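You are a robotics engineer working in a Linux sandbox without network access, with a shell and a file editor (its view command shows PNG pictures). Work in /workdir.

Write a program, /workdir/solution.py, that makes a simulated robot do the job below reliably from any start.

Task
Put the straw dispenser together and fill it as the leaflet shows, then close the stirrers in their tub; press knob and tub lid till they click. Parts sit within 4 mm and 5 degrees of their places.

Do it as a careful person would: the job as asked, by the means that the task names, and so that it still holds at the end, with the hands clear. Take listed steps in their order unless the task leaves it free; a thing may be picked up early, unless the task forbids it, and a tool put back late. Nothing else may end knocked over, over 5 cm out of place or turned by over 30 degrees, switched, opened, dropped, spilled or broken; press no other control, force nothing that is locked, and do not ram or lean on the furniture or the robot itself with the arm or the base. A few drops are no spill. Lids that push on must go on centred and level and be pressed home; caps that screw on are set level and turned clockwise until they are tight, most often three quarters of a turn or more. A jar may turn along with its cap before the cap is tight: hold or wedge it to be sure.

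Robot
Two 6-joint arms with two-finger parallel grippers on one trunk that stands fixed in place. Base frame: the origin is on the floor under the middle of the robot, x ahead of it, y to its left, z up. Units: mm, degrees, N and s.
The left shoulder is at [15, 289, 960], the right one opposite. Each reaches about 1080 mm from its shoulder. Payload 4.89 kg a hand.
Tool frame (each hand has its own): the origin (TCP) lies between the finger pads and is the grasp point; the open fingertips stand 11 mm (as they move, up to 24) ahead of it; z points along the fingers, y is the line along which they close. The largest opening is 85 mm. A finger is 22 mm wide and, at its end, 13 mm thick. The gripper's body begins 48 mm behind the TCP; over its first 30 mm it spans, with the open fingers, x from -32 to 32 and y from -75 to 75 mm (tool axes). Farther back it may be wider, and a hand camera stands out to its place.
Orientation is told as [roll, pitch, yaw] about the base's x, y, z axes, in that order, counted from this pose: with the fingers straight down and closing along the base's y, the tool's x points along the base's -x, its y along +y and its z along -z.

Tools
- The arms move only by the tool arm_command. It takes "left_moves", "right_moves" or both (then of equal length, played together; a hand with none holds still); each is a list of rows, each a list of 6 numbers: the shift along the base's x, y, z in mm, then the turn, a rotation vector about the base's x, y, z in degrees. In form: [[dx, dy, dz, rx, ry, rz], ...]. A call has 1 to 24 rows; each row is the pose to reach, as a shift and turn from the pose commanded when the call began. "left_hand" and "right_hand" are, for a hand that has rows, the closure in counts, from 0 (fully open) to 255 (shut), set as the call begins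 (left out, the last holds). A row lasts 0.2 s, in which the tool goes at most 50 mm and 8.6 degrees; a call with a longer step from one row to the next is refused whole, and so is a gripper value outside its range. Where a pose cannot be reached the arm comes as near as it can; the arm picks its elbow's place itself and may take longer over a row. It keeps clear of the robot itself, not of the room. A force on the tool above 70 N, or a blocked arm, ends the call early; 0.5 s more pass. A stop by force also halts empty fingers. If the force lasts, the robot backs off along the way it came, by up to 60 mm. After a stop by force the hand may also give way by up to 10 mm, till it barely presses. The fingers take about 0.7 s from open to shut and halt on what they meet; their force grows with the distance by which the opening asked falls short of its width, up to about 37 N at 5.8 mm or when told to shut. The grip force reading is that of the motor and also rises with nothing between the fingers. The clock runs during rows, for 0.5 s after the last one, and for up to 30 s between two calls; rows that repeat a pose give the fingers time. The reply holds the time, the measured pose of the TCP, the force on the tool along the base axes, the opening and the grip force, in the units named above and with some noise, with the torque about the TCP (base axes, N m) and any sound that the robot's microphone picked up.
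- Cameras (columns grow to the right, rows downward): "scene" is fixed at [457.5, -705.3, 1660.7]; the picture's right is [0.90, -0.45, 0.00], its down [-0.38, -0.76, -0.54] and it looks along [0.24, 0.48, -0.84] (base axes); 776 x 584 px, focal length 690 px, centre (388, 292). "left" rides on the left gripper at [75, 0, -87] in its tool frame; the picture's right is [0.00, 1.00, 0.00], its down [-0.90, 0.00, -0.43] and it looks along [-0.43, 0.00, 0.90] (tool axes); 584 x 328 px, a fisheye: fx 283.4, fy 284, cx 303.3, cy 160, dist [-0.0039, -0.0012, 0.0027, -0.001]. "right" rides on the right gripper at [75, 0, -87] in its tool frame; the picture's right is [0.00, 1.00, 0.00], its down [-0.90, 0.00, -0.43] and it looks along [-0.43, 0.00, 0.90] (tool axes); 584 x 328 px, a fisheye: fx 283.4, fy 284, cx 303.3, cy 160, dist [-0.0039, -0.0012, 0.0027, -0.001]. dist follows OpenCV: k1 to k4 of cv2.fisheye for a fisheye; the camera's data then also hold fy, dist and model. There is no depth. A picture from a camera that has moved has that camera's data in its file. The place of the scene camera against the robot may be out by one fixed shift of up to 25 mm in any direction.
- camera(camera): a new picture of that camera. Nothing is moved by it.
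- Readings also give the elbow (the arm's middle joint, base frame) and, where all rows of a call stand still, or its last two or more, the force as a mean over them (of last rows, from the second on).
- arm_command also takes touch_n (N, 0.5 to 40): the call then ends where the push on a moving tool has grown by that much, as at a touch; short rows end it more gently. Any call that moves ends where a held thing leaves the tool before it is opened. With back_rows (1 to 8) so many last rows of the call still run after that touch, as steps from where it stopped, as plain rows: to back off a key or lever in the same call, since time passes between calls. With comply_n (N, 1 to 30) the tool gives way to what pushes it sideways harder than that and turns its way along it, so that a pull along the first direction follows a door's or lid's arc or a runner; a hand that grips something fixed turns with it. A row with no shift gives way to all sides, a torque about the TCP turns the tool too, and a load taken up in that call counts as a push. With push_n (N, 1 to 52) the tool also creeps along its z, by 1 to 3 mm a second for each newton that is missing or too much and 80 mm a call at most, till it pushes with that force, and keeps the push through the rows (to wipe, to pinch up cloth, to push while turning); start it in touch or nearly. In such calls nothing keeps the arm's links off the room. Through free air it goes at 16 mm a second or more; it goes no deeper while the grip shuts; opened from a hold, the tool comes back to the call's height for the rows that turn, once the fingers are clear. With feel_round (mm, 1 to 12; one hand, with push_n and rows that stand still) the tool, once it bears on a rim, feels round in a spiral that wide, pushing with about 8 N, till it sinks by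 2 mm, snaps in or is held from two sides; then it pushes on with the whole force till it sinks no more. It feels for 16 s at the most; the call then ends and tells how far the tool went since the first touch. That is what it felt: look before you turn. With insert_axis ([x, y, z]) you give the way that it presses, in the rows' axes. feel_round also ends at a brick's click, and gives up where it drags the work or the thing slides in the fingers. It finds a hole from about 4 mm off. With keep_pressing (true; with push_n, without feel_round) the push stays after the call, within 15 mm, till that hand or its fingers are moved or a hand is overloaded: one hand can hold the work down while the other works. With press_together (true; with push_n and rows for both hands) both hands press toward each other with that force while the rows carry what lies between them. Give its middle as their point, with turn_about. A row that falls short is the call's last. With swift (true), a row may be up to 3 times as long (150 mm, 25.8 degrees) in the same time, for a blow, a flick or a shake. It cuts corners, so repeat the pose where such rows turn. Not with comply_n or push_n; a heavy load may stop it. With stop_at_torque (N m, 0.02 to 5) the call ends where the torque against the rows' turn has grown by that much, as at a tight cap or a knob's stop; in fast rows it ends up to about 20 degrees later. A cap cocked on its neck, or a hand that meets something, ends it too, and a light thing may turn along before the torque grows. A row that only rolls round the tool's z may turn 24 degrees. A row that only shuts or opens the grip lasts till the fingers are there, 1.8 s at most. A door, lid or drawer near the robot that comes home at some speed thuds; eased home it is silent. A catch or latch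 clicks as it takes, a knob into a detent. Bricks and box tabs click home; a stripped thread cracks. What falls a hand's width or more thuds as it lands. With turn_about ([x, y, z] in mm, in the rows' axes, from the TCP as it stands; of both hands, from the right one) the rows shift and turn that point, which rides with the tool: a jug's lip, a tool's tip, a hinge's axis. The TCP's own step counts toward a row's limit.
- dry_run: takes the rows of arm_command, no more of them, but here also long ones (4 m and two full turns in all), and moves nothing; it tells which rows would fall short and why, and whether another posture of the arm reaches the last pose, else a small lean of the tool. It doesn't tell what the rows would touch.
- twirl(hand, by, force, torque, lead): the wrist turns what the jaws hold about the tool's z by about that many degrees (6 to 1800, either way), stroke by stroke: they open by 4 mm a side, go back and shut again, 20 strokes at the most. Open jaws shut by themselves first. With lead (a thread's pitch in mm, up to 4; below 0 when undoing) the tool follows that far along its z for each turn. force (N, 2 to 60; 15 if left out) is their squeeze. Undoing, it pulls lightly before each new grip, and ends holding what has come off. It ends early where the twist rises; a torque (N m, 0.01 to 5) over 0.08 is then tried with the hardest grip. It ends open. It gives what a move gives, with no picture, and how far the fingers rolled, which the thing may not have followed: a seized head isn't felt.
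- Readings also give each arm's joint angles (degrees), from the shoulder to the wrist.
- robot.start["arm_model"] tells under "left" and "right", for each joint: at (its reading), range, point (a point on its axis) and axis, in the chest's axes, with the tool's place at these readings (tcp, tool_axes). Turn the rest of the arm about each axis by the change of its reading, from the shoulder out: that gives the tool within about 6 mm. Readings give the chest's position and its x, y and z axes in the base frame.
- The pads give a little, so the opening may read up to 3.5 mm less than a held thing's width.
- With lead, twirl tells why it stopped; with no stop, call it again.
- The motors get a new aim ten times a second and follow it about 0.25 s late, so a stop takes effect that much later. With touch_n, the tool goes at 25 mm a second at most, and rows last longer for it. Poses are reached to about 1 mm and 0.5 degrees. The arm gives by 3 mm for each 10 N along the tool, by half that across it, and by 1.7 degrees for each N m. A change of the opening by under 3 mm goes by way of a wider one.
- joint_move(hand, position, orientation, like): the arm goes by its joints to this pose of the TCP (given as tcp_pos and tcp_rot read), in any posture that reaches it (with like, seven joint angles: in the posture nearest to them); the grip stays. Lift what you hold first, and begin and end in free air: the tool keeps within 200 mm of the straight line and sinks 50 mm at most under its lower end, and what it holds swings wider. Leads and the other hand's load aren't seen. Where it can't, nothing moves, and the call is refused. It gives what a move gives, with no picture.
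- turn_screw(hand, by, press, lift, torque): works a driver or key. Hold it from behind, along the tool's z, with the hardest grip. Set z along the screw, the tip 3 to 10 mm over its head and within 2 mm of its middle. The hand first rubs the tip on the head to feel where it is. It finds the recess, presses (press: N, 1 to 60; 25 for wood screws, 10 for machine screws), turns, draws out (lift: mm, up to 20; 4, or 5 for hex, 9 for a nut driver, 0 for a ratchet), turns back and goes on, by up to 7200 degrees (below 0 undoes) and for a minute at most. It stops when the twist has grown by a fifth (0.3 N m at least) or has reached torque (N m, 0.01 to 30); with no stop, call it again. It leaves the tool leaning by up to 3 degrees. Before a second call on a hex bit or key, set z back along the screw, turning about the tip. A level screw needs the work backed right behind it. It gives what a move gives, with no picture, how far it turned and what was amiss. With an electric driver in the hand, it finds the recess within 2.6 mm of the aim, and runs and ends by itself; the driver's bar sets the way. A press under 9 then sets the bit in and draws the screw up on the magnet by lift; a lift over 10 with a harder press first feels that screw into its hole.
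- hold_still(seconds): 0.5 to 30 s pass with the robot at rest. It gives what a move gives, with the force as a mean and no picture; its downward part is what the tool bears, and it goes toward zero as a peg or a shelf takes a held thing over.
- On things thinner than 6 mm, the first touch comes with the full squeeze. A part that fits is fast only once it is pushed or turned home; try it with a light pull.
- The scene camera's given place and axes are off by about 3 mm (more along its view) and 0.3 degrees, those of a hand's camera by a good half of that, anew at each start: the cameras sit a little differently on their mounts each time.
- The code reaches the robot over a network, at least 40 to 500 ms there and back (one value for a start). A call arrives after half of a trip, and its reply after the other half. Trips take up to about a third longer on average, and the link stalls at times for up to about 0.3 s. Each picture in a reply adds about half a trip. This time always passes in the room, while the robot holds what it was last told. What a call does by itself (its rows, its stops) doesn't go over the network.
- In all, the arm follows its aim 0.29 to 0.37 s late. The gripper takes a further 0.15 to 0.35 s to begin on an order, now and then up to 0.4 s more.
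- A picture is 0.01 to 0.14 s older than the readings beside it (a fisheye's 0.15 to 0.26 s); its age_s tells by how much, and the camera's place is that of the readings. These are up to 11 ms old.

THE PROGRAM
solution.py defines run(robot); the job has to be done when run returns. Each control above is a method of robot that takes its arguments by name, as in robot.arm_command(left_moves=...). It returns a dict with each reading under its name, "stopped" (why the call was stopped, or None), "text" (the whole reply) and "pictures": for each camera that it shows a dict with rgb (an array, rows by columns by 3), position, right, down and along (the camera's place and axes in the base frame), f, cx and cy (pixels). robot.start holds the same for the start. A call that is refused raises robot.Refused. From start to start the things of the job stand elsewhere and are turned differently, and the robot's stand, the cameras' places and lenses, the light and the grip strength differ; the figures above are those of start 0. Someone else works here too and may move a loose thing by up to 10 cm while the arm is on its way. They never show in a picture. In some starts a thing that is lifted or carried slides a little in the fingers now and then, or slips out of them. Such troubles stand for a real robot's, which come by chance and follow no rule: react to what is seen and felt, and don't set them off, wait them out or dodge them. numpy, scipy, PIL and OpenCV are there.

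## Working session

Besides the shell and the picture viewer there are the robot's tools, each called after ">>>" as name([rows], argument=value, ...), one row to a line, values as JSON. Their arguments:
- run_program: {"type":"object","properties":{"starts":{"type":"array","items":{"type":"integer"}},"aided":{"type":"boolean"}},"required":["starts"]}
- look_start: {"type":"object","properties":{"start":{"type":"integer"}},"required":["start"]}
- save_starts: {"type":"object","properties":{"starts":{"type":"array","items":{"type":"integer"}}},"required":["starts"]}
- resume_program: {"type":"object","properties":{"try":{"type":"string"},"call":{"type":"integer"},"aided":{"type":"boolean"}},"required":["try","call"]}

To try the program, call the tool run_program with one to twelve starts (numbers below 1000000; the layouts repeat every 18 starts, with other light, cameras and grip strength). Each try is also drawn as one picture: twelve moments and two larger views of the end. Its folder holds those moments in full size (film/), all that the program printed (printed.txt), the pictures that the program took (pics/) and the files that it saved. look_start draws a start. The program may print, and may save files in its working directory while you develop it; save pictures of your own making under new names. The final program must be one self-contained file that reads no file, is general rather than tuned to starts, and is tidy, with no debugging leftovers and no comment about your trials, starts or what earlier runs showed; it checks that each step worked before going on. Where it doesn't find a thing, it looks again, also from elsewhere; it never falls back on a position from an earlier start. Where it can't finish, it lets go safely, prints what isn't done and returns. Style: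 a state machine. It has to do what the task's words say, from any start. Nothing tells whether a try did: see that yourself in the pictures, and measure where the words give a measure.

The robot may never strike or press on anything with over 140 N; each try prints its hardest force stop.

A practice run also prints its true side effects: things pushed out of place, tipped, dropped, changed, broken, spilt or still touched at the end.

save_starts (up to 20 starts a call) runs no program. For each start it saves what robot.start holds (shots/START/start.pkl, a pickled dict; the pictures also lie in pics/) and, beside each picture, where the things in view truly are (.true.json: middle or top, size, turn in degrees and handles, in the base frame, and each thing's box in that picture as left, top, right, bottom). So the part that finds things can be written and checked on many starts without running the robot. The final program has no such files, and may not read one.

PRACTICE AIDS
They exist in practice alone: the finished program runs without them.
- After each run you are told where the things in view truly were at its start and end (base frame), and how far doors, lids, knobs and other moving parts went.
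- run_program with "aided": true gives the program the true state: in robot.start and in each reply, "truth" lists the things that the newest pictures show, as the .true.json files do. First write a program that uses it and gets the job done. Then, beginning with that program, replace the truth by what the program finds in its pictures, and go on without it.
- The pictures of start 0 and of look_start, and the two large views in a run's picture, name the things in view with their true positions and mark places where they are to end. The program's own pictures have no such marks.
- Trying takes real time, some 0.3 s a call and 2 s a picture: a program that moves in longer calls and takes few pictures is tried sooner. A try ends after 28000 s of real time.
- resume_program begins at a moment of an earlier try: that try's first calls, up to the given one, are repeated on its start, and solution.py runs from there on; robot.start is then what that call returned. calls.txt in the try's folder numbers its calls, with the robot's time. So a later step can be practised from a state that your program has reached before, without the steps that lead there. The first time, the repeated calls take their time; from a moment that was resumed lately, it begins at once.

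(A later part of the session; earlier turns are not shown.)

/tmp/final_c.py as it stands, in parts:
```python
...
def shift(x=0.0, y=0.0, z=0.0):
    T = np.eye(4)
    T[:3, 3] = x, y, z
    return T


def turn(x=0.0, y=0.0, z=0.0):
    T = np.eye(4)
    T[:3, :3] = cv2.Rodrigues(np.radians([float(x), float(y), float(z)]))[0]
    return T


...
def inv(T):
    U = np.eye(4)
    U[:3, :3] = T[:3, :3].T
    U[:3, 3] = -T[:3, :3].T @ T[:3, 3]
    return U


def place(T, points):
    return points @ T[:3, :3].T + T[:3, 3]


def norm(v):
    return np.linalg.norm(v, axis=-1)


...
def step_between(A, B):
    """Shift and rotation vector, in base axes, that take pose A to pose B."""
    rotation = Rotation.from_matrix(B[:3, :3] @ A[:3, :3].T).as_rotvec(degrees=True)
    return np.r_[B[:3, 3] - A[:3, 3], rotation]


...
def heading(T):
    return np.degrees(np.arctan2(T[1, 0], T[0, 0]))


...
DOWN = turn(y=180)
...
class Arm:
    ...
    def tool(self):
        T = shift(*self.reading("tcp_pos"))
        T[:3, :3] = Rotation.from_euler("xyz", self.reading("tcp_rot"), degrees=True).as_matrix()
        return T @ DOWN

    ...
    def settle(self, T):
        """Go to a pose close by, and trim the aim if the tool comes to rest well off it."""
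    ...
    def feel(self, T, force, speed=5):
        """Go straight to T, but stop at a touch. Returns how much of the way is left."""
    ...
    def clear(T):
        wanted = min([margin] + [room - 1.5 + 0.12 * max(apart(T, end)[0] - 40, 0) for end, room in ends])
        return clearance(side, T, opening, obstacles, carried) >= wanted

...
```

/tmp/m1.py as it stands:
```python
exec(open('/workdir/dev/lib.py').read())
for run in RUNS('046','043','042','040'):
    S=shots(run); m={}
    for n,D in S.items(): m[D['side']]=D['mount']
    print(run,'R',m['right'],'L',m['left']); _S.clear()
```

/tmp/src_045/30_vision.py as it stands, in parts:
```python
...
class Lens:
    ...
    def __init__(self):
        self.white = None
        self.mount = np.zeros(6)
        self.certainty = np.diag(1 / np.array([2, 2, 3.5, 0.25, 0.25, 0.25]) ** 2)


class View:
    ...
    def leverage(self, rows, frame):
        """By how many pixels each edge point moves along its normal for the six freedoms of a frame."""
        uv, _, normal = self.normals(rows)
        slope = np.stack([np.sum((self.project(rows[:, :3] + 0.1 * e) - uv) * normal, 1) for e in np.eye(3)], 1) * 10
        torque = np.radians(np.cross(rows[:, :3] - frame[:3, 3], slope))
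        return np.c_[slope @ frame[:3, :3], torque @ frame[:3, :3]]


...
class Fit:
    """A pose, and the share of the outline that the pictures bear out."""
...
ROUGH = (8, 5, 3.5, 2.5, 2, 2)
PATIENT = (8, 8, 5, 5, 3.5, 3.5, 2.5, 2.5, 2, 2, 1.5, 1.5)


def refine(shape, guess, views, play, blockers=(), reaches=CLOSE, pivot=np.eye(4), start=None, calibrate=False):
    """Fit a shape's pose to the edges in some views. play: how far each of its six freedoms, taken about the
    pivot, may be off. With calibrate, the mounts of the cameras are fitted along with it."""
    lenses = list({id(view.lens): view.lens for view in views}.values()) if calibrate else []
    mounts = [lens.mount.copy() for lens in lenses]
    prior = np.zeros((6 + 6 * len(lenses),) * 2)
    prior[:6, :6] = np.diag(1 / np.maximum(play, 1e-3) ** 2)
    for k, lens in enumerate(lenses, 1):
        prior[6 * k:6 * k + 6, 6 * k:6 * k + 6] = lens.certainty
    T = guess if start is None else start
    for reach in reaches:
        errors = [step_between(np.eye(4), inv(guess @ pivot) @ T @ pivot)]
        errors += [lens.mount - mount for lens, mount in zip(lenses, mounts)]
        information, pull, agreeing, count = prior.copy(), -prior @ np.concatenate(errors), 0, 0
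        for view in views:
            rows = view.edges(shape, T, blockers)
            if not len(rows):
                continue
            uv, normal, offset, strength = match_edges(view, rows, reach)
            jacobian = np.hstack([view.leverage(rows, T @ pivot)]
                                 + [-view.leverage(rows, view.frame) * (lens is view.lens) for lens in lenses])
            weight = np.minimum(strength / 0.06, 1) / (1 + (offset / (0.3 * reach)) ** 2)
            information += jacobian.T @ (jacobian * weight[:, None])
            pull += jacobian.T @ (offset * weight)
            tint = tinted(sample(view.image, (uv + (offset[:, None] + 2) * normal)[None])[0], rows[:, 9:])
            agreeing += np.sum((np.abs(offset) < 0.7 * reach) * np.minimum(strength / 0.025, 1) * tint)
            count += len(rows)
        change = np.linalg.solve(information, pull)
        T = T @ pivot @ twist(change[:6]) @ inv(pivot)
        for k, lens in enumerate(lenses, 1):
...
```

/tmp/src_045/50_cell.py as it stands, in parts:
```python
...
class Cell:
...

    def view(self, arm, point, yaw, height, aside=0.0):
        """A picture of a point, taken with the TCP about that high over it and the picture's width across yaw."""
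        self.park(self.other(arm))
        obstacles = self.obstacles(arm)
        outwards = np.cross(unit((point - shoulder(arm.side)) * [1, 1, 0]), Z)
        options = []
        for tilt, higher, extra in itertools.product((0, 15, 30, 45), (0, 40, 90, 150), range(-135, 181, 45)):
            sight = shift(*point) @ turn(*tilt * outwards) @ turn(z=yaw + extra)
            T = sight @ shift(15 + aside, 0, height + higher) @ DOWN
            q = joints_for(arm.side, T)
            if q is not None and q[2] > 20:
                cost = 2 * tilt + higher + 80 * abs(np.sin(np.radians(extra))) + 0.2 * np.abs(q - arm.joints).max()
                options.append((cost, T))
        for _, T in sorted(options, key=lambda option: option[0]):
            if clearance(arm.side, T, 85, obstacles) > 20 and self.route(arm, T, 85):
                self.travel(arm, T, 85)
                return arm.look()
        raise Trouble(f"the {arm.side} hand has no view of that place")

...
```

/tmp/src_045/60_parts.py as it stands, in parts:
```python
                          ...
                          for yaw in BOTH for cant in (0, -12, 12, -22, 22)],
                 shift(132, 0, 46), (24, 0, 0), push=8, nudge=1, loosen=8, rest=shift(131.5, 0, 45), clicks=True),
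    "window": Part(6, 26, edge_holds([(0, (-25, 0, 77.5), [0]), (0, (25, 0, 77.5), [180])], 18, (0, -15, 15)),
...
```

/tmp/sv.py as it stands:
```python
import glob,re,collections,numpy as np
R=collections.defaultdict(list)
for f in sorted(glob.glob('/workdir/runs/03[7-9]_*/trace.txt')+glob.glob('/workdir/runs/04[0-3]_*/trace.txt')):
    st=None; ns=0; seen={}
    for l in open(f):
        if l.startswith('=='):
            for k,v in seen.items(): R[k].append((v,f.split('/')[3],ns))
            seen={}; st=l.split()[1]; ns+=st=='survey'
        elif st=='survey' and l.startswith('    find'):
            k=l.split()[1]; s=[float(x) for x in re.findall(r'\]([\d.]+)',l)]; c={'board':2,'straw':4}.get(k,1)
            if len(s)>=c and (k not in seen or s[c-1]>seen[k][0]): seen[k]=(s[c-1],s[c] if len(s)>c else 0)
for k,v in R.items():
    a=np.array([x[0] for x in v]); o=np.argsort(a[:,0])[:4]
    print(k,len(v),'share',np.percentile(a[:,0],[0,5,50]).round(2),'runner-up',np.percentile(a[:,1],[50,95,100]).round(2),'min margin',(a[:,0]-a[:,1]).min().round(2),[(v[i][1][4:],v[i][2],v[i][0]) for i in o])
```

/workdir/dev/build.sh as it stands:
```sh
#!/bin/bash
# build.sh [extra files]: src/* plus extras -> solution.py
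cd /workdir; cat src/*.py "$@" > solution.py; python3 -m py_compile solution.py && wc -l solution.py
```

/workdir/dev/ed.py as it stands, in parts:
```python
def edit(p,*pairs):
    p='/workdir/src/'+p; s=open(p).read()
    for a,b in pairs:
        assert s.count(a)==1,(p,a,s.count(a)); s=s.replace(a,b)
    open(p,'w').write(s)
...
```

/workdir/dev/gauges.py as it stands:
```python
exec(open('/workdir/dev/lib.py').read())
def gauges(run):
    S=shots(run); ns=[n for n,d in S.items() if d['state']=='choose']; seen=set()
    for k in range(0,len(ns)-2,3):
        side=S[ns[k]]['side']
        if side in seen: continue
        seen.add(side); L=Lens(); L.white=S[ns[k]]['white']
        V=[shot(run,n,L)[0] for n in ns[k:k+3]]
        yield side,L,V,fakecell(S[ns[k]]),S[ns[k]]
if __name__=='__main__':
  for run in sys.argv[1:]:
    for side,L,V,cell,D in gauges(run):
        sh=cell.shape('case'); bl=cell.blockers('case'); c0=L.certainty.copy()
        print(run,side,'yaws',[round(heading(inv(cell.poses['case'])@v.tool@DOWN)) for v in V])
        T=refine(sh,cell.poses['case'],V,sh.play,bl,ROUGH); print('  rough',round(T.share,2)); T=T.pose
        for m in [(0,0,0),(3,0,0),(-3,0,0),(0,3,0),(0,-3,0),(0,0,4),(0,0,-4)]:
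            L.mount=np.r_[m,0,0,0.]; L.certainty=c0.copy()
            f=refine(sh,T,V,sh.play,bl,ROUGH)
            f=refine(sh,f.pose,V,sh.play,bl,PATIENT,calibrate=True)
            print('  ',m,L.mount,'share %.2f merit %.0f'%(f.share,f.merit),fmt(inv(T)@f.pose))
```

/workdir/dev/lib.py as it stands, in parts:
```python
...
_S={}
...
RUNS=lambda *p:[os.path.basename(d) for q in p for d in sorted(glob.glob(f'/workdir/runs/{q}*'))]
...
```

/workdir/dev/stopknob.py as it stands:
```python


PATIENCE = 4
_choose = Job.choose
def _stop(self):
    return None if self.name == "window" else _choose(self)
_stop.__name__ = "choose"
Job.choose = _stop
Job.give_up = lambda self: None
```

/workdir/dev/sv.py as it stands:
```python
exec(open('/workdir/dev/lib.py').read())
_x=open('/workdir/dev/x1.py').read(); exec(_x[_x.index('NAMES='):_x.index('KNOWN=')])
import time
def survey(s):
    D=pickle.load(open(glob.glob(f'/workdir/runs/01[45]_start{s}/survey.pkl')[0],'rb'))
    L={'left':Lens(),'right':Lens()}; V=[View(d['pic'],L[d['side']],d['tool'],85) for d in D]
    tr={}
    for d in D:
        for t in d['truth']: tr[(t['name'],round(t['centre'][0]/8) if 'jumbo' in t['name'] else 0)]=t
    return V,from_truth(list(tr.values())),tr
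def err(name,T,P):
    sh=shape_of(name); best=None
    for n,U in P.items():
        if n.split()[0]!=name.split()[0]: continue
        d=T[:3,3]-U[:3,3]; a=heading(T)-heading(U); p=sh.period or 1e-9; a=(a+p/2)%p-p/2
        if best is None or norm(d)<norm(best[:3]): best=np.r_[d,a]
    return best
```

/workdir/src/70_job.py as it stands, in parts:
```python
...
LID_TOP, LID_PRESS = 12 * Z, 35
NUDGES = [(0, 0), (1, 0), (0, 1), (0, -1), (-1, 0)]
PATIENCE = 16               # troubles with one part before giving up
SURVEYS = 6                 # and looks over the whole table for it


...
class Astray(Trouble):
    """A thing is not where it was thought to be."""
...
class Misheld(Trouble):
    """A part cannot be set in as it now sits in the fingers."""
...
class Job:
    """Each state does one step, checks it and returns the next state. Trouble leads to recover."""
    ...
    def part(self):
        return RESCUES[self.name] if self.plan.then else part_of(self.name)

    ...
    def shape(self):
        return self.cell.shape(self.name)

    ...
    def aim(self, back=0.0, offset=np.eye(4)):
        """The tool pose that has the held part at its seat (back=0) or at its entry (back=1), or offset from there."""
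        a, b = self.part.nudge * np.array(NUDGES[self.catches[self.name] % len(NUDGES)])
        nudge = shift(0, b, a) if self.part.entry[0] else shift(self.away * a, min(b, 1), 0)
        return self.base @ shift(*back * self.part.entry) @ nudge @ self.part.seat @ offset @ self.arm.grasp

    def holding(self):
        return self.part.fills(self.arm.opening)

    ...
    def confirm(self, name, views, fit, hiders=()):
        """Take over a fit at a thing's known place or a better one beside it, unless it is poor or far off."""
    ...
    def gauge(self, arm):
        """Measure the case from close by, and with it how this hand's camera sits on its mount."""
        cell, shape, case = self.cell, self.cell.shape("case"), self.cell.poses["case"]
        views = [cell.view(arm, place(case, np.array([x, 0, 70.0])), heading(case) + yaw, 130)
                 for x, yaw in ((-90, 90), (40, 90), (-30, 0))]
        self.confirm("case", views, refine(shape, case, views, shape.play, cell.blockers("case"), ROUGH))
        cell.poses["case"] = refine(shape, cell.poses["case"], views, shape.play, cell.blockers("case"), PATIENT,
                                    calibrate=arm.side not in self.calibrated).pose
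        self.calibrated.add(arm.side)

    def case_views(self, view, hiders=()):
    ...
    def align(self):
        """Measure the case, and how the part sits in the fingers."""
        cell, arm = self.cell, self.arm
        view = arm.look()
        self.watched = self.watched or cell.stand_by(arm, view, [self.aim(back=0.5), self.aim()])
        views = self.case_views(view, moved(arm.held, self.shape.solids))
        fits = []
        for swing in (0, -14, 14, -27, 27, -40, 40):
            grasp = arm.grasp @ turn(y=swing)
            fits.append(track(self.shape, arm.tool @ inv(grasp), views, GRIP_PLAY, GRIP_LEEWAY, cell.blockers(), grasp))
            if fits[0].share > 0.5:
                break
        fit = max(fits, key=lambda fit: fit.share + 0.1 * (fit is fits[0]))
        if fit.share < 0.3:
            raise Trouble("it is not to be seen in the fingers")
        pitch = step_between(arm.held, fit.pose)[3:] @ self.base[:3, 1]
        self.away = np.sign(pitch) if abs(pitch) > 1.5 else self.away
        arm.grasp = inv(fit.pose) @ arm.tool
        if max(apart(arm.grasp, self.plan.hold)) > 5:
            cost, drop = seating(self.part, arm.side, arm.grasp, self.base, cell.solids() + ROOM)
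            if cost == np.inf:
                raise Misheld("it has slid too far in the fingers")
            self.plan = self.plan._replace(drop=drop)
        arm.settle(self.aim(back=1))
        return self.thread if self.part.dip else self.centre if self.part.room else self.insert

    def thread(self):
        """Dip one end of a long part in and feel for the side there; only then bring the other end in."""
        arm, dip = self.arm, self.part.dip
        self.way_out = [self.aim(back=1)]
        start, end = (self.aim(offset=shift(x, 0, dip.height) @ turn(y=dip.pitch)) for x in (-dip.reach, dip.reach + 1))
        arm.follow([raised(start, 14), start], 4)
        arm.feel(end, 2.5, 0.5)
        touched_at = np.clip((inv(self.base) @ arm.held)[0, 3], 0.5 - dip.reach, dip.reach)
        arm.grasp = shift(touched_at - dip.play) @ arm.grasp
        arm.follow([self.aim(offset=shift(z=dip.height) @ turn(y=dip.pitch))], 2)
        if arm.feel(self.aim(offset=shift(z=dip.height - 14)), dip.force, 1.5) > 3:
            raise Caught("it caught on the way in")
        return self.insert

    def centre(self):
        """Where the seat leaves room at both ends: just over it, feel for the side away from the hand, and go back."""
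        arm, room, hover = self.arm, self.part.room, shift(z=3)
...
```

```bash
cd /workdir && cp -r src /tmp/src_048 && cat > dev/q.py <<'EOF'
exec(open('/workdir/dev/ed.py').read())
edit('30_vision.py',
('''        self.mount = np.zeros(6)
        self.certainty = np.diag(1 / np.array([2, 2, 3.5, 0.25, 0.25, 0.25]) ** 2)
''','''        self.mount = np.zeros(6)
'''),
('''PATIENT = (8, 8, 5, 5, 3.5, 3.5, 2.5, 2.5, 2, 2, 1.5, 1.5)
''','''PATIENT = (8, 8, 5, 5, 3.5, 3.5, 2.5, 2.5, 2, 2, 1.5, 1.5)
MOUNT_PLAY = (2, 2, 3.5, 0.25, 0.25, 0.25)
'''),
('''pivot=np.eye(4), start=None, calibrate=False):
    """Fit a shape's pose to the edges in some views. play: how far each of its six freedoms, taken about the
    pivot, may be off. With calibrate, the mounts of the cameras are fitted along with it."""
    lenses = list({id(view.lens): view.lens for view in views}.values()) if calibrate else []
    mounts = [lens.mount.copy() for lens in lenses]
    prior = np.zeros((6 + 6 * len(lenses),) * 2)
    prior[:6, :6] = np.diag(1 / np.maximum(play, 1e-3) ** 2)
    for k, lens in enumerate(lenses, 1):
        prior[6 * k:6 * k + 6, 6 * k:6 * k + 6] = lens.certainty
    T = guess if start is None else start
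    for reach in reaches:
        errors = [step_between(np.eye(4), inv(guess @ pivot) @ T @ pivot)]
        errors += [lens.mount - mount for lens, mount in zip(lenses, mounts)]
        information, pull, agreeing, count = prior.copy(), -prior @ np.concatenate(errors), 0, 0
''','''pivot=np.eye(4), start=None, lens=None):
    """Fit a shape's pose to the edges in some views. play: how far each of its six freedoms, taken about the
    pivot, may be off. Given the lens that took the views, its mount is fitted along with the pose."""
    prior = np.diag(1 / np.maximum(np.r_[play, MOUNT_PLAY if lens else ()], 1e-3) ** 2)
    T = guess if start is None else start
    for reach in reaches:
        error = np.r_[step_between(np.eye(4), inv(guess @ pivot) @ T @ pivot), lens.mount if lens else ()]
        information, pull, agreeing, count = prior.copy(), -prior @ error, 0, 0
'''),
('''            jacobian = np.hstack([view.leverage(rows, T @ pivot)]
                                 + [-view.leverage(rows, view.frame) * (lens is view.lens) for lens in lenses])
''','''            jacobian = view.leverage(rows, T @ pivot)
            if lens:
                jacobian = np.c_[jacobian, -view.leverage(rows, view.frame)]
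'''),
('''        for k, lens in enumerate(lenses, 1):
            lens.mount = lens.mount + change[6 * k:6 * k + 6]
    covariance = np.linalg.inv(information)
    for k, lens in enumerate(lenses, 1):
        lens.certainty = np.linalg.inv(covariance[6 * k:6 * k + 6, 6 * k:6 * k + 6])
    return Fit(T, agreeing, count)
''','''        if lens:
            lens.mount = lens.mount + change[6:]
    return Fit(T, agreeing, count)


def calibrate(lens, shape, guess, views, blockers):
    """Fit a shape and the mount of the camera that saw it. Edges that run side by side can be taken for each other,
    so the fit is begun from several mounts."""
    fits = []
    for x, y in itertools.product((0, -2.5, 2.5), repeat=2):
        lens.mount = np.array([x, y, 0, 0, 0, 0.0])
        start = refine(shape, guess, views, shape.play, blockers, ROUGH[:3]).pose
        fits.append((refine(shape, start, views, shape.play, blockers, PATIENT[2:], lens=lens), lens.mount))
    fit, lens.mount = max(fits, key=lambda pair: pair[0].merit)
    return fit
'''))
edit('50_cell.py',
('''    def view(self, arm, point, yaw, height, aside=0.0):
        """A picture of a point, taken with the TCP about that high over it and the picture's width across yaw."""
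''','''    def view(self, arm, point, yaw, height, aside=0.0, strict=False):
        """A picture of a point, taken with the TCP about that high over it and the picture's width across yaw.
        Unless strict, it may as well be taken from the opposite side."""
'''),
('''                cost = 2 * tilt + higher + 80 * abs(np.sin(np.radians(extra))) + 0.2 * np.abs(q - arm.joints).max()
                options.append((cost, T))
''','''                askew = abs(extra) if strict else 80 * abs(np.sin(np.radians(extra)))
                options.append((2 * tilt + higher + askew + 0.2 * np.abs(q - arm.joints).max(), T))
'''))
edit('60_parts.py',("shift(132, 0, 46), (24, 0, 0), push=8, nudge=1, loosen=8, rest=shift(131.5, 0, 45), clicks=True)","shift(132, 0, 45.3), (24, 0, 0), push=8, nudge=1, loosen=8, rest=shift(131.5, 0, 45), clicks=True)"))
edit('70_job.py',
('''NUDGES = [(0, 0), (1, 0), (0, 1), (0, -1), (-1, 0)]
''','''NUDGES = [(0, 0), (1, 0), (0, 1), (0, -1), (-1, 0)]
SPOTS = [turn(x=angle) @ shift(z=-radius) @ turn(x=-angle)      # where the knob feels for its axle
         for radius, pitch in ((0, 360), (1.8, 60), (3.4, 36)) for angle in range(0, 360, pitch)]
'''),
('''        views = [cell.view(arm, place(case, np.array([x, 0, 70.0])), heading(case) + yaw, 130)
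                 for x, yaw in ((-90, 90), (40, 90), (-30, 0))]
        self.confirm("case", views, refine(shape, case, views, shape.play, cell.blockers("case"), ROUGH))
        cell.poses["case"] = refine(shape, cell.poses["case"], views, shape.play, cell.blockers("case"), PATIENT,
                                    calibrate=arm.side not in self.calibrated).pose
        self.calibrated.add(arm.side)
''','''        views = [cell.view(arm, place(case, np.array([x, 0, 70.0])), heading(case) + yaw, 130, strict=True)
                 for x, yaw in ((-90, 90), (-30, 0), (40, -90), (-30, 180))]
        blockers = cell.blockers("case")
        self.confirm("case", views, refine(shape, case, views, shape.play, blockers, ROUGH))
        if arm.side in self.calibrated:
            cell.poses["case"] = refine(shape, cell.poses["case"], views, shape.play, blockers, PATIENT).pose
        else:
            cell.poses["case"] = calibrate(arm.lens, shape, cell.poses["case"], views, blockers).pose
        self.calibrated.add(arm.side)
'''),
('''        arm.settle(self.aim(back=1))
        return self.thread if self.part.dip else self.centre if self.part.room else self.insert
''','''        arm.settle(self.aim(back=1))
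        if self.name == "knob":
            return self.mate
        return self.thread if self.part.dip else self.centre if self.part.room else self.insert

    def mate(self):
        """Feel for the end of the axle with the knob's bore, ever farther from where it should be."""
        arm = self.arm
        self.way_out = [self.aim(back=1)]
        for spot in SPOTS:
            arm.settle(self.aim(offset=spot @ shift(19)))
            short = arm.feel(self.aim(offset=spot @ shift(2)), 5, 1.5)
            if not self.holding():
                raise Astray("it has left the fingers")
            if short < 3 or self.latched:
                arm.grasp = spot @ arm.grasp
                return self.insert
        raise Misheld("its bore does not find the axle")
'''))
EOF
python3 dev/q.py && dev/build.sh dev/trace.py dev/stopknob.py && grep -n "certainty\|calibrate" dev/*.py src/*.py | grep -v "^dev/q.py\|gauges"
```

```text
2040 solution.py
dev/mock.py:21:    if _once((sys._getframe(2).f_code.co_name,sys._getframe(1).f_code.co_name)): _refine(shape,guess,views,play,*a,**{**k,'calibrate':False})
dev/t8.py:17:            if variant==0: f=refine(sh,T,V,sh.play,bl,calibrate=True)
dev/t8.py:18:            if variant==1: f=refine(sh,T,V,sh.play,bl,ROUGH+CLOSE,calibrate=True)
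dev/t8.py:20:                lens.certainty=np.diag(1/np.array([2,2,3.5,.25,.25,.25])**2); f=refine(sh,T,V,sh.play,bl,(8,8,5,5,3.5,3.5,2.5,2.5,2,2,1.5,1.5),calibrate=True)
dev/x1.py:42:def calibrate(cell,arm):
dev/x1.py:47:    f=refine(SHAPES['case'],C,views,[3,3,.2,.1,.1,1],calibrate=True); show('case',f); print(arm.lens.mount.round(2)); cell.poses['case']=f.pose
dev/x1.py:97:    pickle.dump(dict(poses=cell.poses,arms={s:(a.aim,a.load,a.grasp,a.lens.white,a.lens.mount,a.lens.certainty) for s,a in cell.arms.items()},n=n),open('state_%d.pkl'%n,'wb'))
dev/x1.py:104:        for s,a in cell.arms.items(): a.aim,a.load,a.grasp,a.lens.white,a.lens.mount,a.lens.certainty=S['arms'][s]
src/30_vision.py:170:def calibrate(lens, shape, guess, views, blockers):
src/70_job.py:55:        self.calibrated = set()
src/70_job.py:178:        if arm.side in self.calibrated:
src/70_job.py:181:            cell.poses["case"] = calibrate(arm.lens, shape, cell.poses["case"], views, blockers).pose
src/70_job.py:182:        self.calibrated.add(arm.side)
src/70_job.py:217:            if arm.side not in self.calibrated:
```

```bash
cd /workdir && cat > dev/q2.py <<'EOF'
__name__='x'
exec(open('/workdir/dev/gauges.py').read())
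import time
for run in RUNS('046','043','042','040','039'):
    for side,L,V,cell,D in gauges(run):
        sh=cell.shape('case'); bl=cell.blockers('case'); t=time.process_time()
        T=refine(sh,cell.poses['case'],V,sh.play,bl,ROUGH).pose
        f0=refine(sh,T,V,sh.play,bl,PATIENT,lens=L); m0=L.mount.copy()
        f=calibrate(L,sh,T,V,bl)
        print(run,side,[round(heading(inv(cell.poses['case'])@v.tool@DOWN)) for v in V],m0[:3],'%.0f'%f0.merit,'->',(L.mount-m0)[:3],'%.0f %.2f'%(f.merit,f.share),'%.0fs'%(time.process_time()-t),'<<<' if norm((L.mount-m0)[:3])>1 else '',flush=True)
    _S.clear()
EOF
sed -i "s/^if __name__=='__main__':/if 0:/" dev/gauges.py; OMP_NUM_THREADS=1 nohup python3 dev/q2.py > /tmp/cal.txt 2>&1 &
sleep 25; cat /tmp/cal.txt
```

```text
046_start3012 left [90, -90, 0] [-0.89  1.04 -0.73] 480 -> [0.05 0.32 0.03] 513 0.78 10s 
046_start3012 right [90, 90, 180] [ 0.97 -0.22 -2.96] 427 -> [-2.66  2.36  1.01] 432 0.72 11s <<<
```

>>> run_program(starts=[3012,3014,3019], aided=true)

```text
start 3012: the program ran to its end; ended at 331 s after 123 calls; force stops 0; side effects: none; picture: runs/049_start3012/film.png
truly, at the start (base frame, mm): dispenser case middle [769.0, -20.0, 802.0], turned -92.0 degrees; jumbo straw middle [774.0, -353.0, 767.0], turned -179.0 degrees; jumbo straw middle [743.0, -354.0, 767.0], turned -179.0 degrees; jumbo straw middle [712.0, -354.0, 767.0], turned -179.0 degrees; jumbo straw middle [681.0, -355.0, 767.0], turned -179.0 degrees; straw trough middle [940.0, -403.0, 755.0], turned 62.0 degrees; grooved roller middle [817.0, -352.0, 766.0], turned 1.0 degrees; dispenser window middle [795.0, 306.0, 790.0], turned -89.0 degrees; dispenser cover middle [964.0, 306.0, 770.0], turned 171.0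 degrees; slim stirrer tub middle [653.0, 429.0, 807.0], turned 38.0 degrees; stirrer bundle middle [685.0, 304.0, 805.0], turned -89.0 degrees; roller knob middle [635.0, -356.0, 765.0], turned 1.0 degrees; slim tub lid middle [631.0, 185.0, 752.0], turned -20.0 degrees; tub parts board middle [780.0, 306.0, 755.0], turned -89.0 degrees; straw parts board middle [766.0, -353.0, 753.0], turned -89.0 degrees
truly, at the end (base frame, mm): dispenser case middle [769.0, -20.0, 802.0], turned -92.0 degrees; jumbo straw middle [774.0, -353.0, 767.0], turned -179.0 degrees; jumbo straw middle [743.0, -354.0, 767.0], turned -179.0 degrees; jumbo straw middle [712.0, -354.0, 767.0], turned -179.0 degrees; jumbo straw middle [681.0, -355.0, 767.0], turned -179.0 degrees; straw trough middle [738.0, -61.0, 756.0], turned 88.0 degrees; grooved roller middle [768.0, -69.0, 784.0], turned 178.0 degrees; dispenser window middle [795.0, 306.0, 790.0], turned -89.0 degrees; dispenser cover middle [964.0, 306.0, 770.0], turned 171.0 degrees; slim stirrer tub middle [653.0, 429.0, 807.0], turned 38.0 degrees; stirrer bundle middle [685.0, 304.0, 805.0], turned -89.0 degrees; roller knob middle [765.0, -195.0, 785.0], turned -2.0 degrees; slim tub lid middle [631.0, 185.0, 752.0], turned -20.0 degrees; straw parts board middle [766.0, -353.0, 753.0], turned -89.0 degrees; dispenser leaflet middle [1070.0, -41.0, 873.0], turned -90.0 degrees; tub parts board middle [780.0, 306.0, 755.0], turned -89.0 degrees

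start 3014: the program ran to its end; ended at 393 s after 145 calls; force stops 0; side effects: none; picture: runs/049_start3014/film.png
truly, at the start (base frame, mm): dispenser case middle [667.0, 9.0, 802.0], turned -15.0 degrees; jumbo straw middle [691.0, -323.0, 767.0], turned 179.0 degrees; jumbo straw middle [660.0, -322.0, 767.0], turned 179.0 degrees; jumbo straw middle [629.0, -322.0, 767.0], turned 179.0 degrees; jumbo straw middle [598.0, -321.0, 767.0], turned 179.0 degrees; straw trough middle [873.0, -379.0, 754.0], turned 108.0 degrees; grooved roller middle [734.0, -324.0, 766.0], turned -1.0 degrees; dispenser window middle [682.0, 310.0, 790.0], turned -87.0 degrees; dispenser cover middle [836.0, 337.0, 770.0], turned 27.0 degrees; slim stirrer tub middle [591.0, 404.0, 807.0], turned -35.0 degrees; stirrer bundle middle [572.0, 305.0, 805.0], turned -87.0 degrees; roller knob middle [552.0, -320.0, 765.0], turned -1.0 degrees; slim tub lid middle [523.0, 216.0, 754.0], turned -52.0 degrees; straw parts board middle [683.0, -323.0, 753.0], turned -91.0 degrees; tub parts board middle [667.0, 309.0, 755.0], turned -87.0 degrees
truly, at the end (base frame, mm): dispenser case middle [645.0, -7.0, 802.0], turned -51.0 degrees; jumbo straw middle [691.0, -323.0, 767.0], turned 179.0 degrees; jumbo straw middle [660.0, -322.0, 767.0], turned 179.0 degrees; jumbo straw middle [629.0, -322.0, 767.0], turned 179.0 degrees; jumbo straw middle [598.0, -321.0, 767.0], turned 179.0 degrees; straw trough middle [649.0, -59.0, 756.0], turned 129.0 degrees; grooved roller middle [676.0, -44.0, 784.0], turned -141.0 degrees; dispenser window middle [682.0, 310.0, 790.0], turned -87.0 degrees; dispenser cover middle [836.0, 337.0, 770.0], turned 27.0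 degrees; slim stirrer tub middle [591.0, 404.0, 807.0], turned -35.0 degrees; stirrer bundle middle [572.0, 305.0, 805.0], turned -87.0 degrees; roller knob middle [755.0, -143.0, 785.0], turned 39.0 degrees; slim tub lid middle [523.0, 216.0, 754.0], turned -52.0 degrees; straw parts board middle [683.0, -323.0, 753.0], turned -91.0 degrees; dispenser leaflet middle [960.0, -20.0, 873.0], turned -90.0 degrees

start 3019: the program ran to its end; ended at 449 s after 154 calls; force stops 0; side effects: none; picture: runs/049_start3019/film.png
truly, at the start (base frame, mm): dispenser case middle [594.0, -75.0, 802.0], turned -54.0 degrees; jumbo straw middle [634.0, -395.0, 767.0], turned -180.0 degrees; jumbo straw middle [603.0, -395.0, 767.0], turned -180.0 degrees; jumbo straw middle [572.0, -395.0, 767.0], turned -180.0 degrees; jumbo straw middle [541.0, -395.0, 767.0], turned -180.0 degrees; straw trough middle [747.0, -395.0, 756.0], turned -90.0 degrees; grooved roller middle [676.0, -395.0, 766.0], turned 0.0 degrees; dispenser window middle [640.0, 255.0, 790.0], turned -90.0 degrees; dispenser cover middle [734.0, 239.0, 771.0], turned 81.0 degrees; slim stirrer tub middle [551.0, 358.0, 807.0], turned 158.0 degrees; stirrer bundle middle [530.0, 255.0, 805.0], turned -90.0 degrees; roller knob middle [494.0, -395.0, 765.0], turned 0.0 degrees; slim tub lid middle [530.0, 167.0, 754.0], turned -90.0 degrees; tub parts board middle [625.0, 255.0, 755.0], turned -90.0 degrees; dispenser leaflet middle [919.0, -24.0, 873.0], turned -91.0 degrees; straw parts board middle [625.0, -395.0, 753.0], turned -90.0 degrees
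truly, at the end (base frame, mm): dispenser case middle [594.0, -75.0, 802.0], turned -54.0 degrees; jumbo straw middle [633.0, -395.0, 767.0], turned -180.0 degrees; jumbo straw middle [602.0, -395.0, 767.0], turned -180.0 degrees; jumbo straw middle [571.0, -395.0, 767.0], turned -180.0 degrees; jumbo straw middle [540.0, -395.0, 767.0], turned -180.0 degrees; straw trough middle [595.0, -128.0, 756.0], turned 126.0 degrees; grooved roller middle [623.0, -114.0, 784.0], turned -144.0 degrees; dispenser window middle [640.0, 255.0, 790.0], turned -90.0 degrees; dispenser cover middle [734.0, 239.0, 771.0], turned 81.0 degrees; slim stirrer tub middle [551.0, 358.0, 807.0], turned 158.0 degrees; stirrer bundle middle [530.0, 255.0, 805.0], turned -90.0 degrees; roller knob middle [698.0, -216.0, 785.0], turned 36.0 degrees; slim tub lid middle [530.0, 167.0, 754.0], turned -90.0 degrees; straw parts board middle [625.0, -395.0, 753.0], turned -90.0 degrees; dispenser leaflet middle [919.0, -24.0, 873.0], turned -91.0 degrees
trough, pick: it is not where it was
```

```bash
cd /workdir; grep -c . /tmp/cal.txt; grep '<<<' /tmp/cal.txt; for r in 3012 3014 3019; do echo "--- $r"; grep -E "refine@calibrate|refine@gauge|TROUBLE|slid|T-lying|T-inhand" runs/049_start$r/trace.txt | grep -v calibrate | cut -c1-130; awk '/== align knob/,/== release knob/' runs/049_start$r/trace.txt | grep -E " r[0-9]+T" | cut -c1-140; done; sed -i "s/RUNS('046','043','042','040')/RUNS(*sys.argv[1:])/" /tmp/m1.py; OMP_NUM_THREADS=1 python3 /tmp/m1.py 049
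```

```text
68
046_start3012 right [90, 90, 180] [ 0.97 -0.22 -2.96] 427 -> [-2.66  2.36  1.01] 432 0.72 11s <<<
--- 3012
  24 pic left  T-lying [-1.  -3.2  9.8] yaw 1 tilt 5
  26 pic left  T-lying [-1.  -3.2  9.8] yaw 1 tilt 5
  28 pic left  T-lying [-1.  -3.2  9.8] yaw 1 tilt 5
  31 pic left  T-lying [-1.  -3.2  9.8] yaw 1 tilt 5
    refine@gauge case x4 d[0.8 1.1 -0.0|0.0 -0.0 0.3] share 0.78 merit 630
  34 pic right  T-lying [-1.  -3.2  9.8] yaw 1 tilt 5
  36 pic right  T-lying [-1.  -3.2  9.8] yaw 1 tilt 5
  38 pic right  T-lying [-1.  -3.2  9.8] yaw 1 tilt 5
  41 pic right  T-lying [-1.  -3.2  9.8] yaw 1 tilt 5
    refine@gauge case x4 d[-0.5 -0.1 -0.0|0.0 0.0 0.9] share 0.53 merit 191
  43 pic right  T-lying [-1.  -3.2  9.8] yaw 1 tilt 5
  45 pic right  T-lying [-1.  -3.2  9.8] yaw 1 tilt 5
  47 pic right  T-lying [-0.   1.5  8.6] yaw 0 tilt 5
  54 pic right  T-inhand [-0.4  0.3  9. ] yaw 180 tilt 5
  57 pic left  T-inhand [-0.4  0.3  8.9] yaw 180 tilt 5
    slid [-0.3 0.3 -0.6|0.3 0.5 -0.0] watched True obs [-134.7 2.9 229.9|-0.1 -46.2 -12.9]
  73 pic right  T-lying [7.9 0.8 3.5] yaw 90 tilt 90
  75 pic right  T-lying [7.9 0.8 3.5] yaw 90 tilt 90
  77 pic right  T-lying [ 5.3  0.1 -0.4] yaw 90 tilt 90
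  83 pic right  T-inhand [ 5.5  0.1 -0. ] yaw 90 tilt 90
  85 pic left  T-inhand [ 5.5 -0.6  0.2] yaw 91 tilt 90
    slid [0.6 -1.0 -1.7|0.1 0.5 -0.4] watched True obs [-127.4 -245.4 281.0|0.1 -45.9 61.9]
  100 pic right  T-lying [2.4 1.6 2.6] yaw 91 tilt 90
  102 pic right  T-lying [2.4 1.6 2.6] yaw 91 tilt 90
  104 pic right  T-lying [0.2 0.8 1.5] yaw 90 tilt 90
  112 pic right  T-inhand [-0.4  0.  -1.1] yaw 103 tilt 93
  114 pic left  T-inhand [-0.4  0.  -1.2] yaw 103 tilt 93
    slid [-1.9 -0.0 1.9|-0.0 3.4 0.2] watched True obs [-31.6 -204.5 179.4|0.5 -46.0 47.2]
  120 t325 r14T [134.3 0.1 45.8|0.1 0.0 0.3] F[-0.3 -0.9 -0.6] M[ 1  0 -3] o28.6 g22.4
  121 t327 r4T [131.3 0.5 45.5|0.1 -0.3 0.3] F[ 0.1  0.3 -1.2] M[-3 -6 -2] o28.6 g22.3 heard: snap stopped in row 4 (right hand): the force 
--- 3014
  25 pic right  T-lying [-41.6  -0.3  62. ] yaw 0 tilt 0
  27 pic right  T-lying [-41.6  -0.3  62. ] yaw 0 tilt 0
  29 pic right  T-lying [-41.6  -0.3  62. ] yaw 0 tilt 0
  32 pic right  T-lying [-41.6  -0.3  62. ] yaw 0 tilt 0
    refine@gauge case x4 d[0.3 0.1 -0.0|-0.0 -0.0 -0.4] share 0.69 merit 475
  35 pic left  T-lying [-42.7  -0.9  62. ] yaw 0 tilt 0
  37 pic left  T-lying [-42.7  -0.9  62. ] yaw 0 tilt 0
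  39 pic left  T-lying [-42.7  -0.9  62. ] yaw 0 tilt 0
  41 pic left  T-lying [-42.7  -0.9  62. ] yaw 0 tilt 0
    refine@gauge case x4 d[-1.0 0.4 0.0|-0.0 0.0 0.0] share 0.83 merit 711
  43 pic left  T-lying [-41.8  -1.2  62. ] yaw 0 tilt 0
  45 pic left  T-lying [-41.8  -1.2  62. ] yaw 0 tilt 0
  47 pic left  T-lying [-42.   -1.1  62. ] yaw 0 tilt 0
  57 pic left  MOVED dispenser case [-22. -16.   0.] T-lying [ 0.5 -2.   9.7] yaw -0 tilt 5
  59 pic left  T-lying [ 0.5 -2.   9.7] yaw -0 tilt 5
  61 pic left  T-lying [ 0.5 -2.   9.7] yaw -0 tilt 5
  64 pic left  T-lying [ 0.5 -2.   9.7] yaw -0 tilt 5
    refine@gauge case x4 d[0.4 -0.3 -0.0|-0.0 0.0 -0.4] share 0.85 merit 749
    refine@gauge case x4 d[0.0 0.0 -0.0|-0.0 0.0 -0.0] share 0.80 merit 659
  67 pic right  T-lying [ 0.5 -2.   9.7] yaw -0 tilt 5
  69 pic right  T-lying [ 0.5 -2.   9.7] yaw -0 tilt 5
  71 pic right  T-lying [0.9 0.3 8.9] yaw -0 tilt 5
  77 pic right  T-inhand [-0.2  0.5  8.4] yaw 180 tilt 5
  80 pic left  T-inhand [-0.2  0.3  8.7] yaw 180 tilt 5
    slid [-0.8 -1.4 1.1|-1.5 0.2 0.4] watched True obs [-130.0 26.2 233.1|-0.1 -46.1 -23.6]
  97 pic right  T-lying [4.8 1.  2.1] yaw 90 tilt 90
  99 pic right  T-lying [4.8 1.  2.1] yaw 90 tilt 90
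  101 pic right  T-lying [ 6.1  0.  -1.3] yaw 90 tilt 90
  108 pic right  T-inhand [ 5.4  0.4 -0.4] yaw 81 tilt 89
  110 pic left  T-inhand [ 5.9 -0.1 -0.5] yaw 81 tilt 89
    slid [0.8 -0.9 0.6|0.1 -0.7 0.1] watched True obs [-102.0 90.9 231.5|-0.3 -45.9 -38.4]
  125 pic right  T-lying [-0.2  1.9  1.4] yaw 90 tilt 90
  127 pic right  T-lying [-0.2  1.9  1.4] yaw 90 tilt 90
  129 pic right  T-lying [ 0.5 -0.   0.8] yaw 90 tilt 90
  135 pic right  T-inhand [ 0.4 -0.4 -0.9] yaw 91 tilt 90
  137 pic left  T-inhand [ 0.5 -0.4 -1.1] yaw 91 tilt 90
    slid [-1.1 0.2 1.7|-0.0 -0.1 -0.0] watched True obs [-72.4 -166.2 183.4|-0.1 -45.7 36.5]
  142 t388 r14T [134.5 0.4 45.2|-0.3 -0.2 0.1] F[-0.4  0.2 -1.1] M[-2 -1  2] o29.6 g21.9
  143 t389 r4T [131.5 0.2 45.2|-0.2 -0.4 -0.1] F[-1.1 -0.  -0.3] M[1 0 0] o29.6 g22.0 heard: snap stopped in row 4 (right hand): the force o
--- 3019
  24 pic left  T-lying [1.9 1.3 7.8] yaw -180 tilt 0
  26 pic left  T-lying [1.9 1.3 7.8] yaw -180 tilt 0
  28 pic left  T-lying [1.9 1.3 7.8] yaw -180 tilt 0
  31 pic left  T-lying [1.9 1.3 7.8] yaw -180 tilt 0
    refine@gauge case x4 d[-1.5 1.2 -0.0|-0.0 0.0 -0.5] share 0.70 merit 527
  34 pic right  T-lying [1.9 1.3 7.8] yaw -180 tilt 0
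  36 pic right  T-lying [1.9 1.3 7.8] yaw -180 tilt 0
  38 pic right  T-lying [1.9 1.3 7.8] yaw -180 tilt 0
  41 pic right  T-lying [1.9 1.3 7.8] yaw -180 tilt 0
    refine@gauge case x4 d[0.7 -0.6 -0.0|-0.0 -0.0 -0.2] share 0.72 merit 525
  43 pic right  T-lying [1.9 1.3 7.8] yaw -180 tilt 0
  45 pic right  T-lying [1.9 1.3 7.8] yaw -180 tilt 0
  47 pic right  T-lying [-37.1   8.4   8.2] yaw -180 tilt 0
!! TROUBLE it is not where it was
  49 pic right  T-lying [-37.1   8.4   8.2] yaw -180 tilt 0
  51 pic right  T-lying [-37.1   8.4   8.2] yaw -180 tilt 0
  53 pic right  T-lying [-37.1   8.4   8.2] yaw -180 tilt 0
  55 pic right  T-lying [-37.1   8.4   8.2] yaw -180 tilt 0
  57 pic right  T-lying [-37.1   8.4   8.2] yaw -180 tilt 0
  60 pic left  T-lying [-37.1   8.4   8.2] yaw -180 tilt 0
  62 pic left  T-lying [-37.1   8.4   8.2] yaw -180 tilt 0
  64 pic left  T-lying [-37.1   8.4   8.2] yaw -180 tilt 0
  66 pic left  T-lying [-37.1   8.4   8.2] yaw -180 tilt 0
  68 pic left  T-lying [-37.1   8.4   8.2] yaw -180 tilt 0
  71 pic right  T-lying [-37.1   8.4   8.2] yaw -180 tilt 0
  73 pic right  T-lying [-37.1   8.4   8.2] yaw -180 tilt 0
  75 pic right  T-lying [-37.1   8.4   8.2] yaw -180 tilt 0
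  77 pic right  T-lying [ 0.4 -1.1  8.4] yaw -180 tilt 0
  79 pic right  T-lying [ 0.4 -1.1  8.4] yaw -180 tilt 0
  81 pic right  T-lying [ 0.9 -0.1  8.5] yaw -180 tilt 0
  88 pic right  T-inhand [1.3 0.1 9.8] yaw 180 tilt 5
  90 pic left  T-inhand [1.1 0.1 9.9] yaw 180 tilt 5
    slid [-0.5 -1.2 -0.8|-0.6 0.2 0.3] watched True obs [-114.8 54.0 232.7|-0.1 -46.0 -36.5]
  106 pic right  T-lying [5.5 0.2 3.8] yaw 90 tilt 90
  108 pic right  T-lying [5.5 0.2 3.8] yaw 90 tilt 90
  110 pic right  T-lying [ 5.5  0.6 -1.1] yaw 90 tilt 90
  116 pic right  T-inhand [ 6.2  0.4 -0.6] yaw 83 tilt 90
  118 pic left  T-inhand [ 6.   0.4 -0.7] yaw 83 tilt 90
    slid [0.3 -0.4 0.6|0.0 -0.3 -0.3] watched True obs [-107.8 82.3 231.0|-0.0 -45.6 -36.4]
  134 pic right  T-lying [-1.2  0.5  2.9] yaw 92 tilt 90
  136 pic right  T-lying [-1.2  0.5  2.9] yaw 92 tilt 90
  138 pic right  T-lying [-0.2  0.9  0.9] yaw 90 tilt 90
  145 pic right  T-inhand [-0.1  0.1  0.5] yaw 93 tilt 91
  147 pic left  T-inhand [-0.   0.2  0.4] yaw 93 tilt 91
    slid [0.4 -0.5 0.4|0.0 -0.2 0.2] watched True obs [-61.5 -176.7 182.6|0.2 -46.0 39.0]
  151 t443 r14T [134.3 -1.1 46.4|-0.1 0.1 0.0] F[ 1.   1.7 -0. ] M[ 1 -5 -1] o29.0 g28.5
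  152 t445 r4T [131.4 -0.8 45.7|-0.2 -0.4 -0.1] F[ 1.8  0.3 -0.4] M[ 5  0 -1] o29.0 g28.9 heard: snap stopped in row 4 (right hand): the for
049_start3012 R [-1.81  2.5  -1.69  0.08 -0.11  0.13] L [-0.76  1.24 -0.86  0.16 -0.04  0.21]
049_start3014 R [ 2.19  1.68 -0.49  0.08 -0.18  0.08] L [ 0.09  0.    1.94  0.11 -0.07  0.14]
049_start3019 R [0.52 1.1  1.4  0.18 0.05 0.12] L [ 1.07 -0.3   1.5   0.11  0.14  0.01]
```

```bash
cd /workdir && pkill -f dev/q2.py; cat > dev/q.py <<'EOF'
exec(open('/workdir/dev/ed.py').read())
edit('70_job.py',
('''        self.confirm("case", views, refine(shape, case, views, shape.play, blockers, ROUGH))
        if arm.side''','''        self.confirm("case", views[:2], refine(shape, case, views[:2], shape.play, blockers, ROUGH))
        if arm.side'''))
EOF
python3 dev/q.py; cat > dev/off.py <<'EOF'


_mate=Job.mate
def _m(self):
    if not hasattr(self,'once'): self.once=1; self.arm.grasp=shift(0,2.3,1.0)@self.arm.grasp
    return _mate(self)
_m.__name__='mate'
Job.mate=_m
EOF
dev/build.sh dev/trace.py dev/stopknob.py dev/off.py; sed -n 12,30p dev/mock.py; cat dev/mockall.sh
```

```text
2048 solution.py
def _same(shape): return [T for n,T in WORLD.items() if n.split()[0]==_kind(shape)]
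def _like(shape,T,guess):
    tw=[T@turn(z=a) for a in np.arange(0,360,shape.period or 2)]
    if _kind(shape)=='bundle': tw+=[U@shift(z=114)@turn(y=180) for U in tw]
    if _kind(shape) in('straw','roller','knob'): tw=[U@turn(x=a) for U in tw for a in range(0,360,5)]
    return min(tw,key=lambda U:apart(U,guess)[1])
_refine,_scatter,_findr=refine,scatter,find; _seen=set()
def _once(key): r=key not in _seen; _seen.add(key); return r or FULL
def refine(shape,guess,views,play,*a,**k):
    if _once((sys._getframe(2).f_code.co_name,sys._getframe(1).f_code.co_name)): _refine(shape,guess,views,play,*a,**{**k,'calibrate':False})
    T=_like(shape,min(_same(shape),key=lambda U:apart(U,guess)[0]),guess); d=apart(T,guess)
    return Fit(T,90,100) if d[0]<(45 if _kind(shape)=='straw' else 12) and d[1]<15 else Fit(guess,10,100)
def scatter(shape,guess,*a,**k):
    if _once('scatter'): _scatter(shape,guess,*a,**k)
    return guess
def evidence(*a): return 0
def find(shape,views,region,blockers=(),keep=4,yaws=None,hints=(),fallen=False):
    if _once(("find",fallen,bool(hints))): _findr(shape,views[:1],region,blockers,1,yaws,hints,fallen)
    c=np.array([region[0]+region[1],region[2]+region[3]])/2
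#!/bin/bash
cd /workdir; export OMP_NUM_THREADS=1 OPENBLAS_NUM_THREADS=1
seq 0 17 | xargs -P 2 -I{} sh -c "python3 dev/mock.py {} $* 2>&1 | uniq -c | tail -6 | cut -c1-150"
```

>>> resume_program(try="046_start3012", call=112, aided=true)

```text
start 3012: the program ran to its end; ended at 302 s after 14 calls; force stops 0; side effects: none; picture: runs/050_start3012/film.png
truly, at the start (base frame, mm): dispenser case middle [769.0, -20.0, 802.0], turned -92.0 degrees; jumbo straw middle [774.0, -353.0, 767.0], turned -179.0 degrees; jumbo straw middle [743.0, -354.0, 767.0], turned -179.0 degrees; jumbo straw middle [712.0, -354.0, 767.0], turned -179.0 degrees; jumbo straw middle [681.0, -355.0, 767.0], turned -179.0 degrees; straw trough middle [940.0, -403.0, 755.0], turned 62.0 degrees; grooved roller middle [817.0, -352.0, 766.0], turned 1.0 degrees; dispenser window middle [795.0, 306.0, 790.0], turned -89.0 degrees; dispenser cover middle [964.0, 306.0, 770.0], turned 171.0 degrees; slim stirrer tub middle [653.0, 429.0, 807.0], turned 38.0 degrees; stirrer bundle middle [685.0, 304.0, 805.0], turned -89.0 degrees; roller knob middle [635.0, -356.0, 765.0], turned 1.0 degrees; slim tub lid middle [631.0, 185.0, 752.0], turned -20.0 degrees; tub parts board middle [780.0, 306.0, 755.0], turned -89.0 degrees; straw parts board middle [766.0, -353.0, 753.0], turned -89.0 degrees
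truly, at the end (base frame, mm): dispenser case middle [769.0, -20.0, 802.0], turned -92.0 degrees; jumbo straw middle [772.0, -353.0, 767.0], turned -179.0 degrees; jumbo straw middle [741.0, -354.0, 767.0], turned -179.0 degrees; jumbo straw middle [710.0, -354.0, 767.0], turned -179.0 degrees; jumbo straw middle [679.0, -355.0, 767.0], turned -179.0 degrees; straw trough middle [738.0, -62.0, 756.0], turned 88.0 degrees; grooved roller middle [769.0, -69.0, 784.0], turned -2.0 degrees; dispenser window middle [795.0, 306.0, 790.0], turned -89.0 degrees; dispenser cover middle [964.0, 306.0, 770.0], turned 171.0 degrees; slim stirrer tub middle [653.0, 429.0, 807.0], turned 38.0 degrees; stirrer bundle middle [685.0, 304.0, 805.0], turned -89.0 degrees; roller knob middle [764.0, -195.0, 785.0], turned -2.0 degrees; slim tub lid middle [631.0, 185.0, 752.0], turned -20.0 degrees; straw parts board middle [763.0, -353.0, 753.0], turned -89.0 degrees; dispenser leaflet middle [1070.0, -41.0, 873.0], turned -90.0 degrees; tub parts board middle [780.0, 306.0, 755.0], turned -89.0 degrees
```

```bash
cd /workdir && cut -c1-150 runs/050_start3012/trace.txt
```

```text
== carry knob n112 t272 cpu1
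  113 t276 r16 [155.5 0.5 47.3|0.7 -0.1 -0.2] F[ 0.3 -1.3 -0.3] M[ 1 -2  2] o28.9 g22.1
== align knob n113 t276 cpu1
  114 pic right  T-inhand [ 2.2  0.5 -0.3] yaw 100 tilt 93
  115 t280 l17 [-35.4 -203.7 183.4|0.1 -45.5 47.3] F[0.8 0.5 0.3] M[-1  0 -4] o85.1 g0.0
  116 pic left  T-inhand [ 2.2 -0.5 -0.4] yaw 100 tilt 93
    refine@case_views case x2 d[0.7 -1.2 0.0|0.0 0.0 0.0] share 0.74 merit 200
  117 t285 r3 [156.0 0.9 47.2|0.8 -0.2 -0.1] F[0.2 0.6 0.1] M[-1 -1 -2] o28.9 g21.8
  118 t286 r3 [156.2 0.3 45.1|0.1 -0.1 -0.1] F[ 1.1 -1.  -0.1] M[2 1 0] o28.9 g21.3
    slid [-2.1 2.2 2.4|-0.2 3.1 0.3] watched True obs [-36.4 -202.5 183.4|0.1 -45.5 47.3]
  119 t288 r3 [151.0 -0.1 46.0|0.1 -0.1 -0.1] F[0.5 0.5 0. ] M[ 3 -1  1] o28.9 g21.9
  120 t289 r3 [150.9 -0.1 44.7|0.1 -0.1 -0.1] F[-0.2  0.5  0.7] M[ 2  3 -1] o28.9 g21.7
  121 t291 r14T [144.1 0.2 44.7|0.1 -0.2 -0.1] F[ 1.1  0.9 -0.2] M[-1 -4  1] o28.9 g21.7 stopped in row 9 (right hand): the force on the tool changed 
  122 t293 r3 [150.8 -0.5 43.5|0.1 -0.1 -0.1] F[-1.2  0.1  0.8] M[ 1 -2  2] o28.9 g22.1
  123 t296 r14T [133.9 0.0 42.1|0.2 -0.1 -0.2] F[1.2 2.2 0.6] M[ 8  0 -2] o28.9 g21.6
== insert knob n123 t296 cpu5
  124 t298 r4T [130.6 0.1 43.9|0.1 -0.1 -0.1] F[ 1.1 -1.5 -0.5] M[1 0 2] o28.9 g21.7 heard: snap stopped in row 4 (right hand): the force on the tool 
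== release knob n124 t298 cpu5
  125 t300 r3 [130.6 0.1 43.9|0.1 -0.1 -0.1] F[ 0.1  0.2 -0.3] M[ 1  0 -1] o38.4 g0.1
  126 t302 r7 [142.1 1.1 112.1|-0.1 8.8 0.2] F[-0.2  0.4  0.7] M[-2  0  1] o38.4 g0.0
== tick_off knob n126 t302 cpu5
```

```bash
cd /workdir && sed -i 's/shift(0,2.3,1.0)/shift(0,5.0,-3.2)/' dev/off.py && dev/build.sh dev/trace.py dev/stopknob.py dev/off.py && sed -i "s/\*\*{\*\*k,'calibrate':False}/**{**k,'lens':None}/" dev/mock.py
```

```text
2048 solution.py
```

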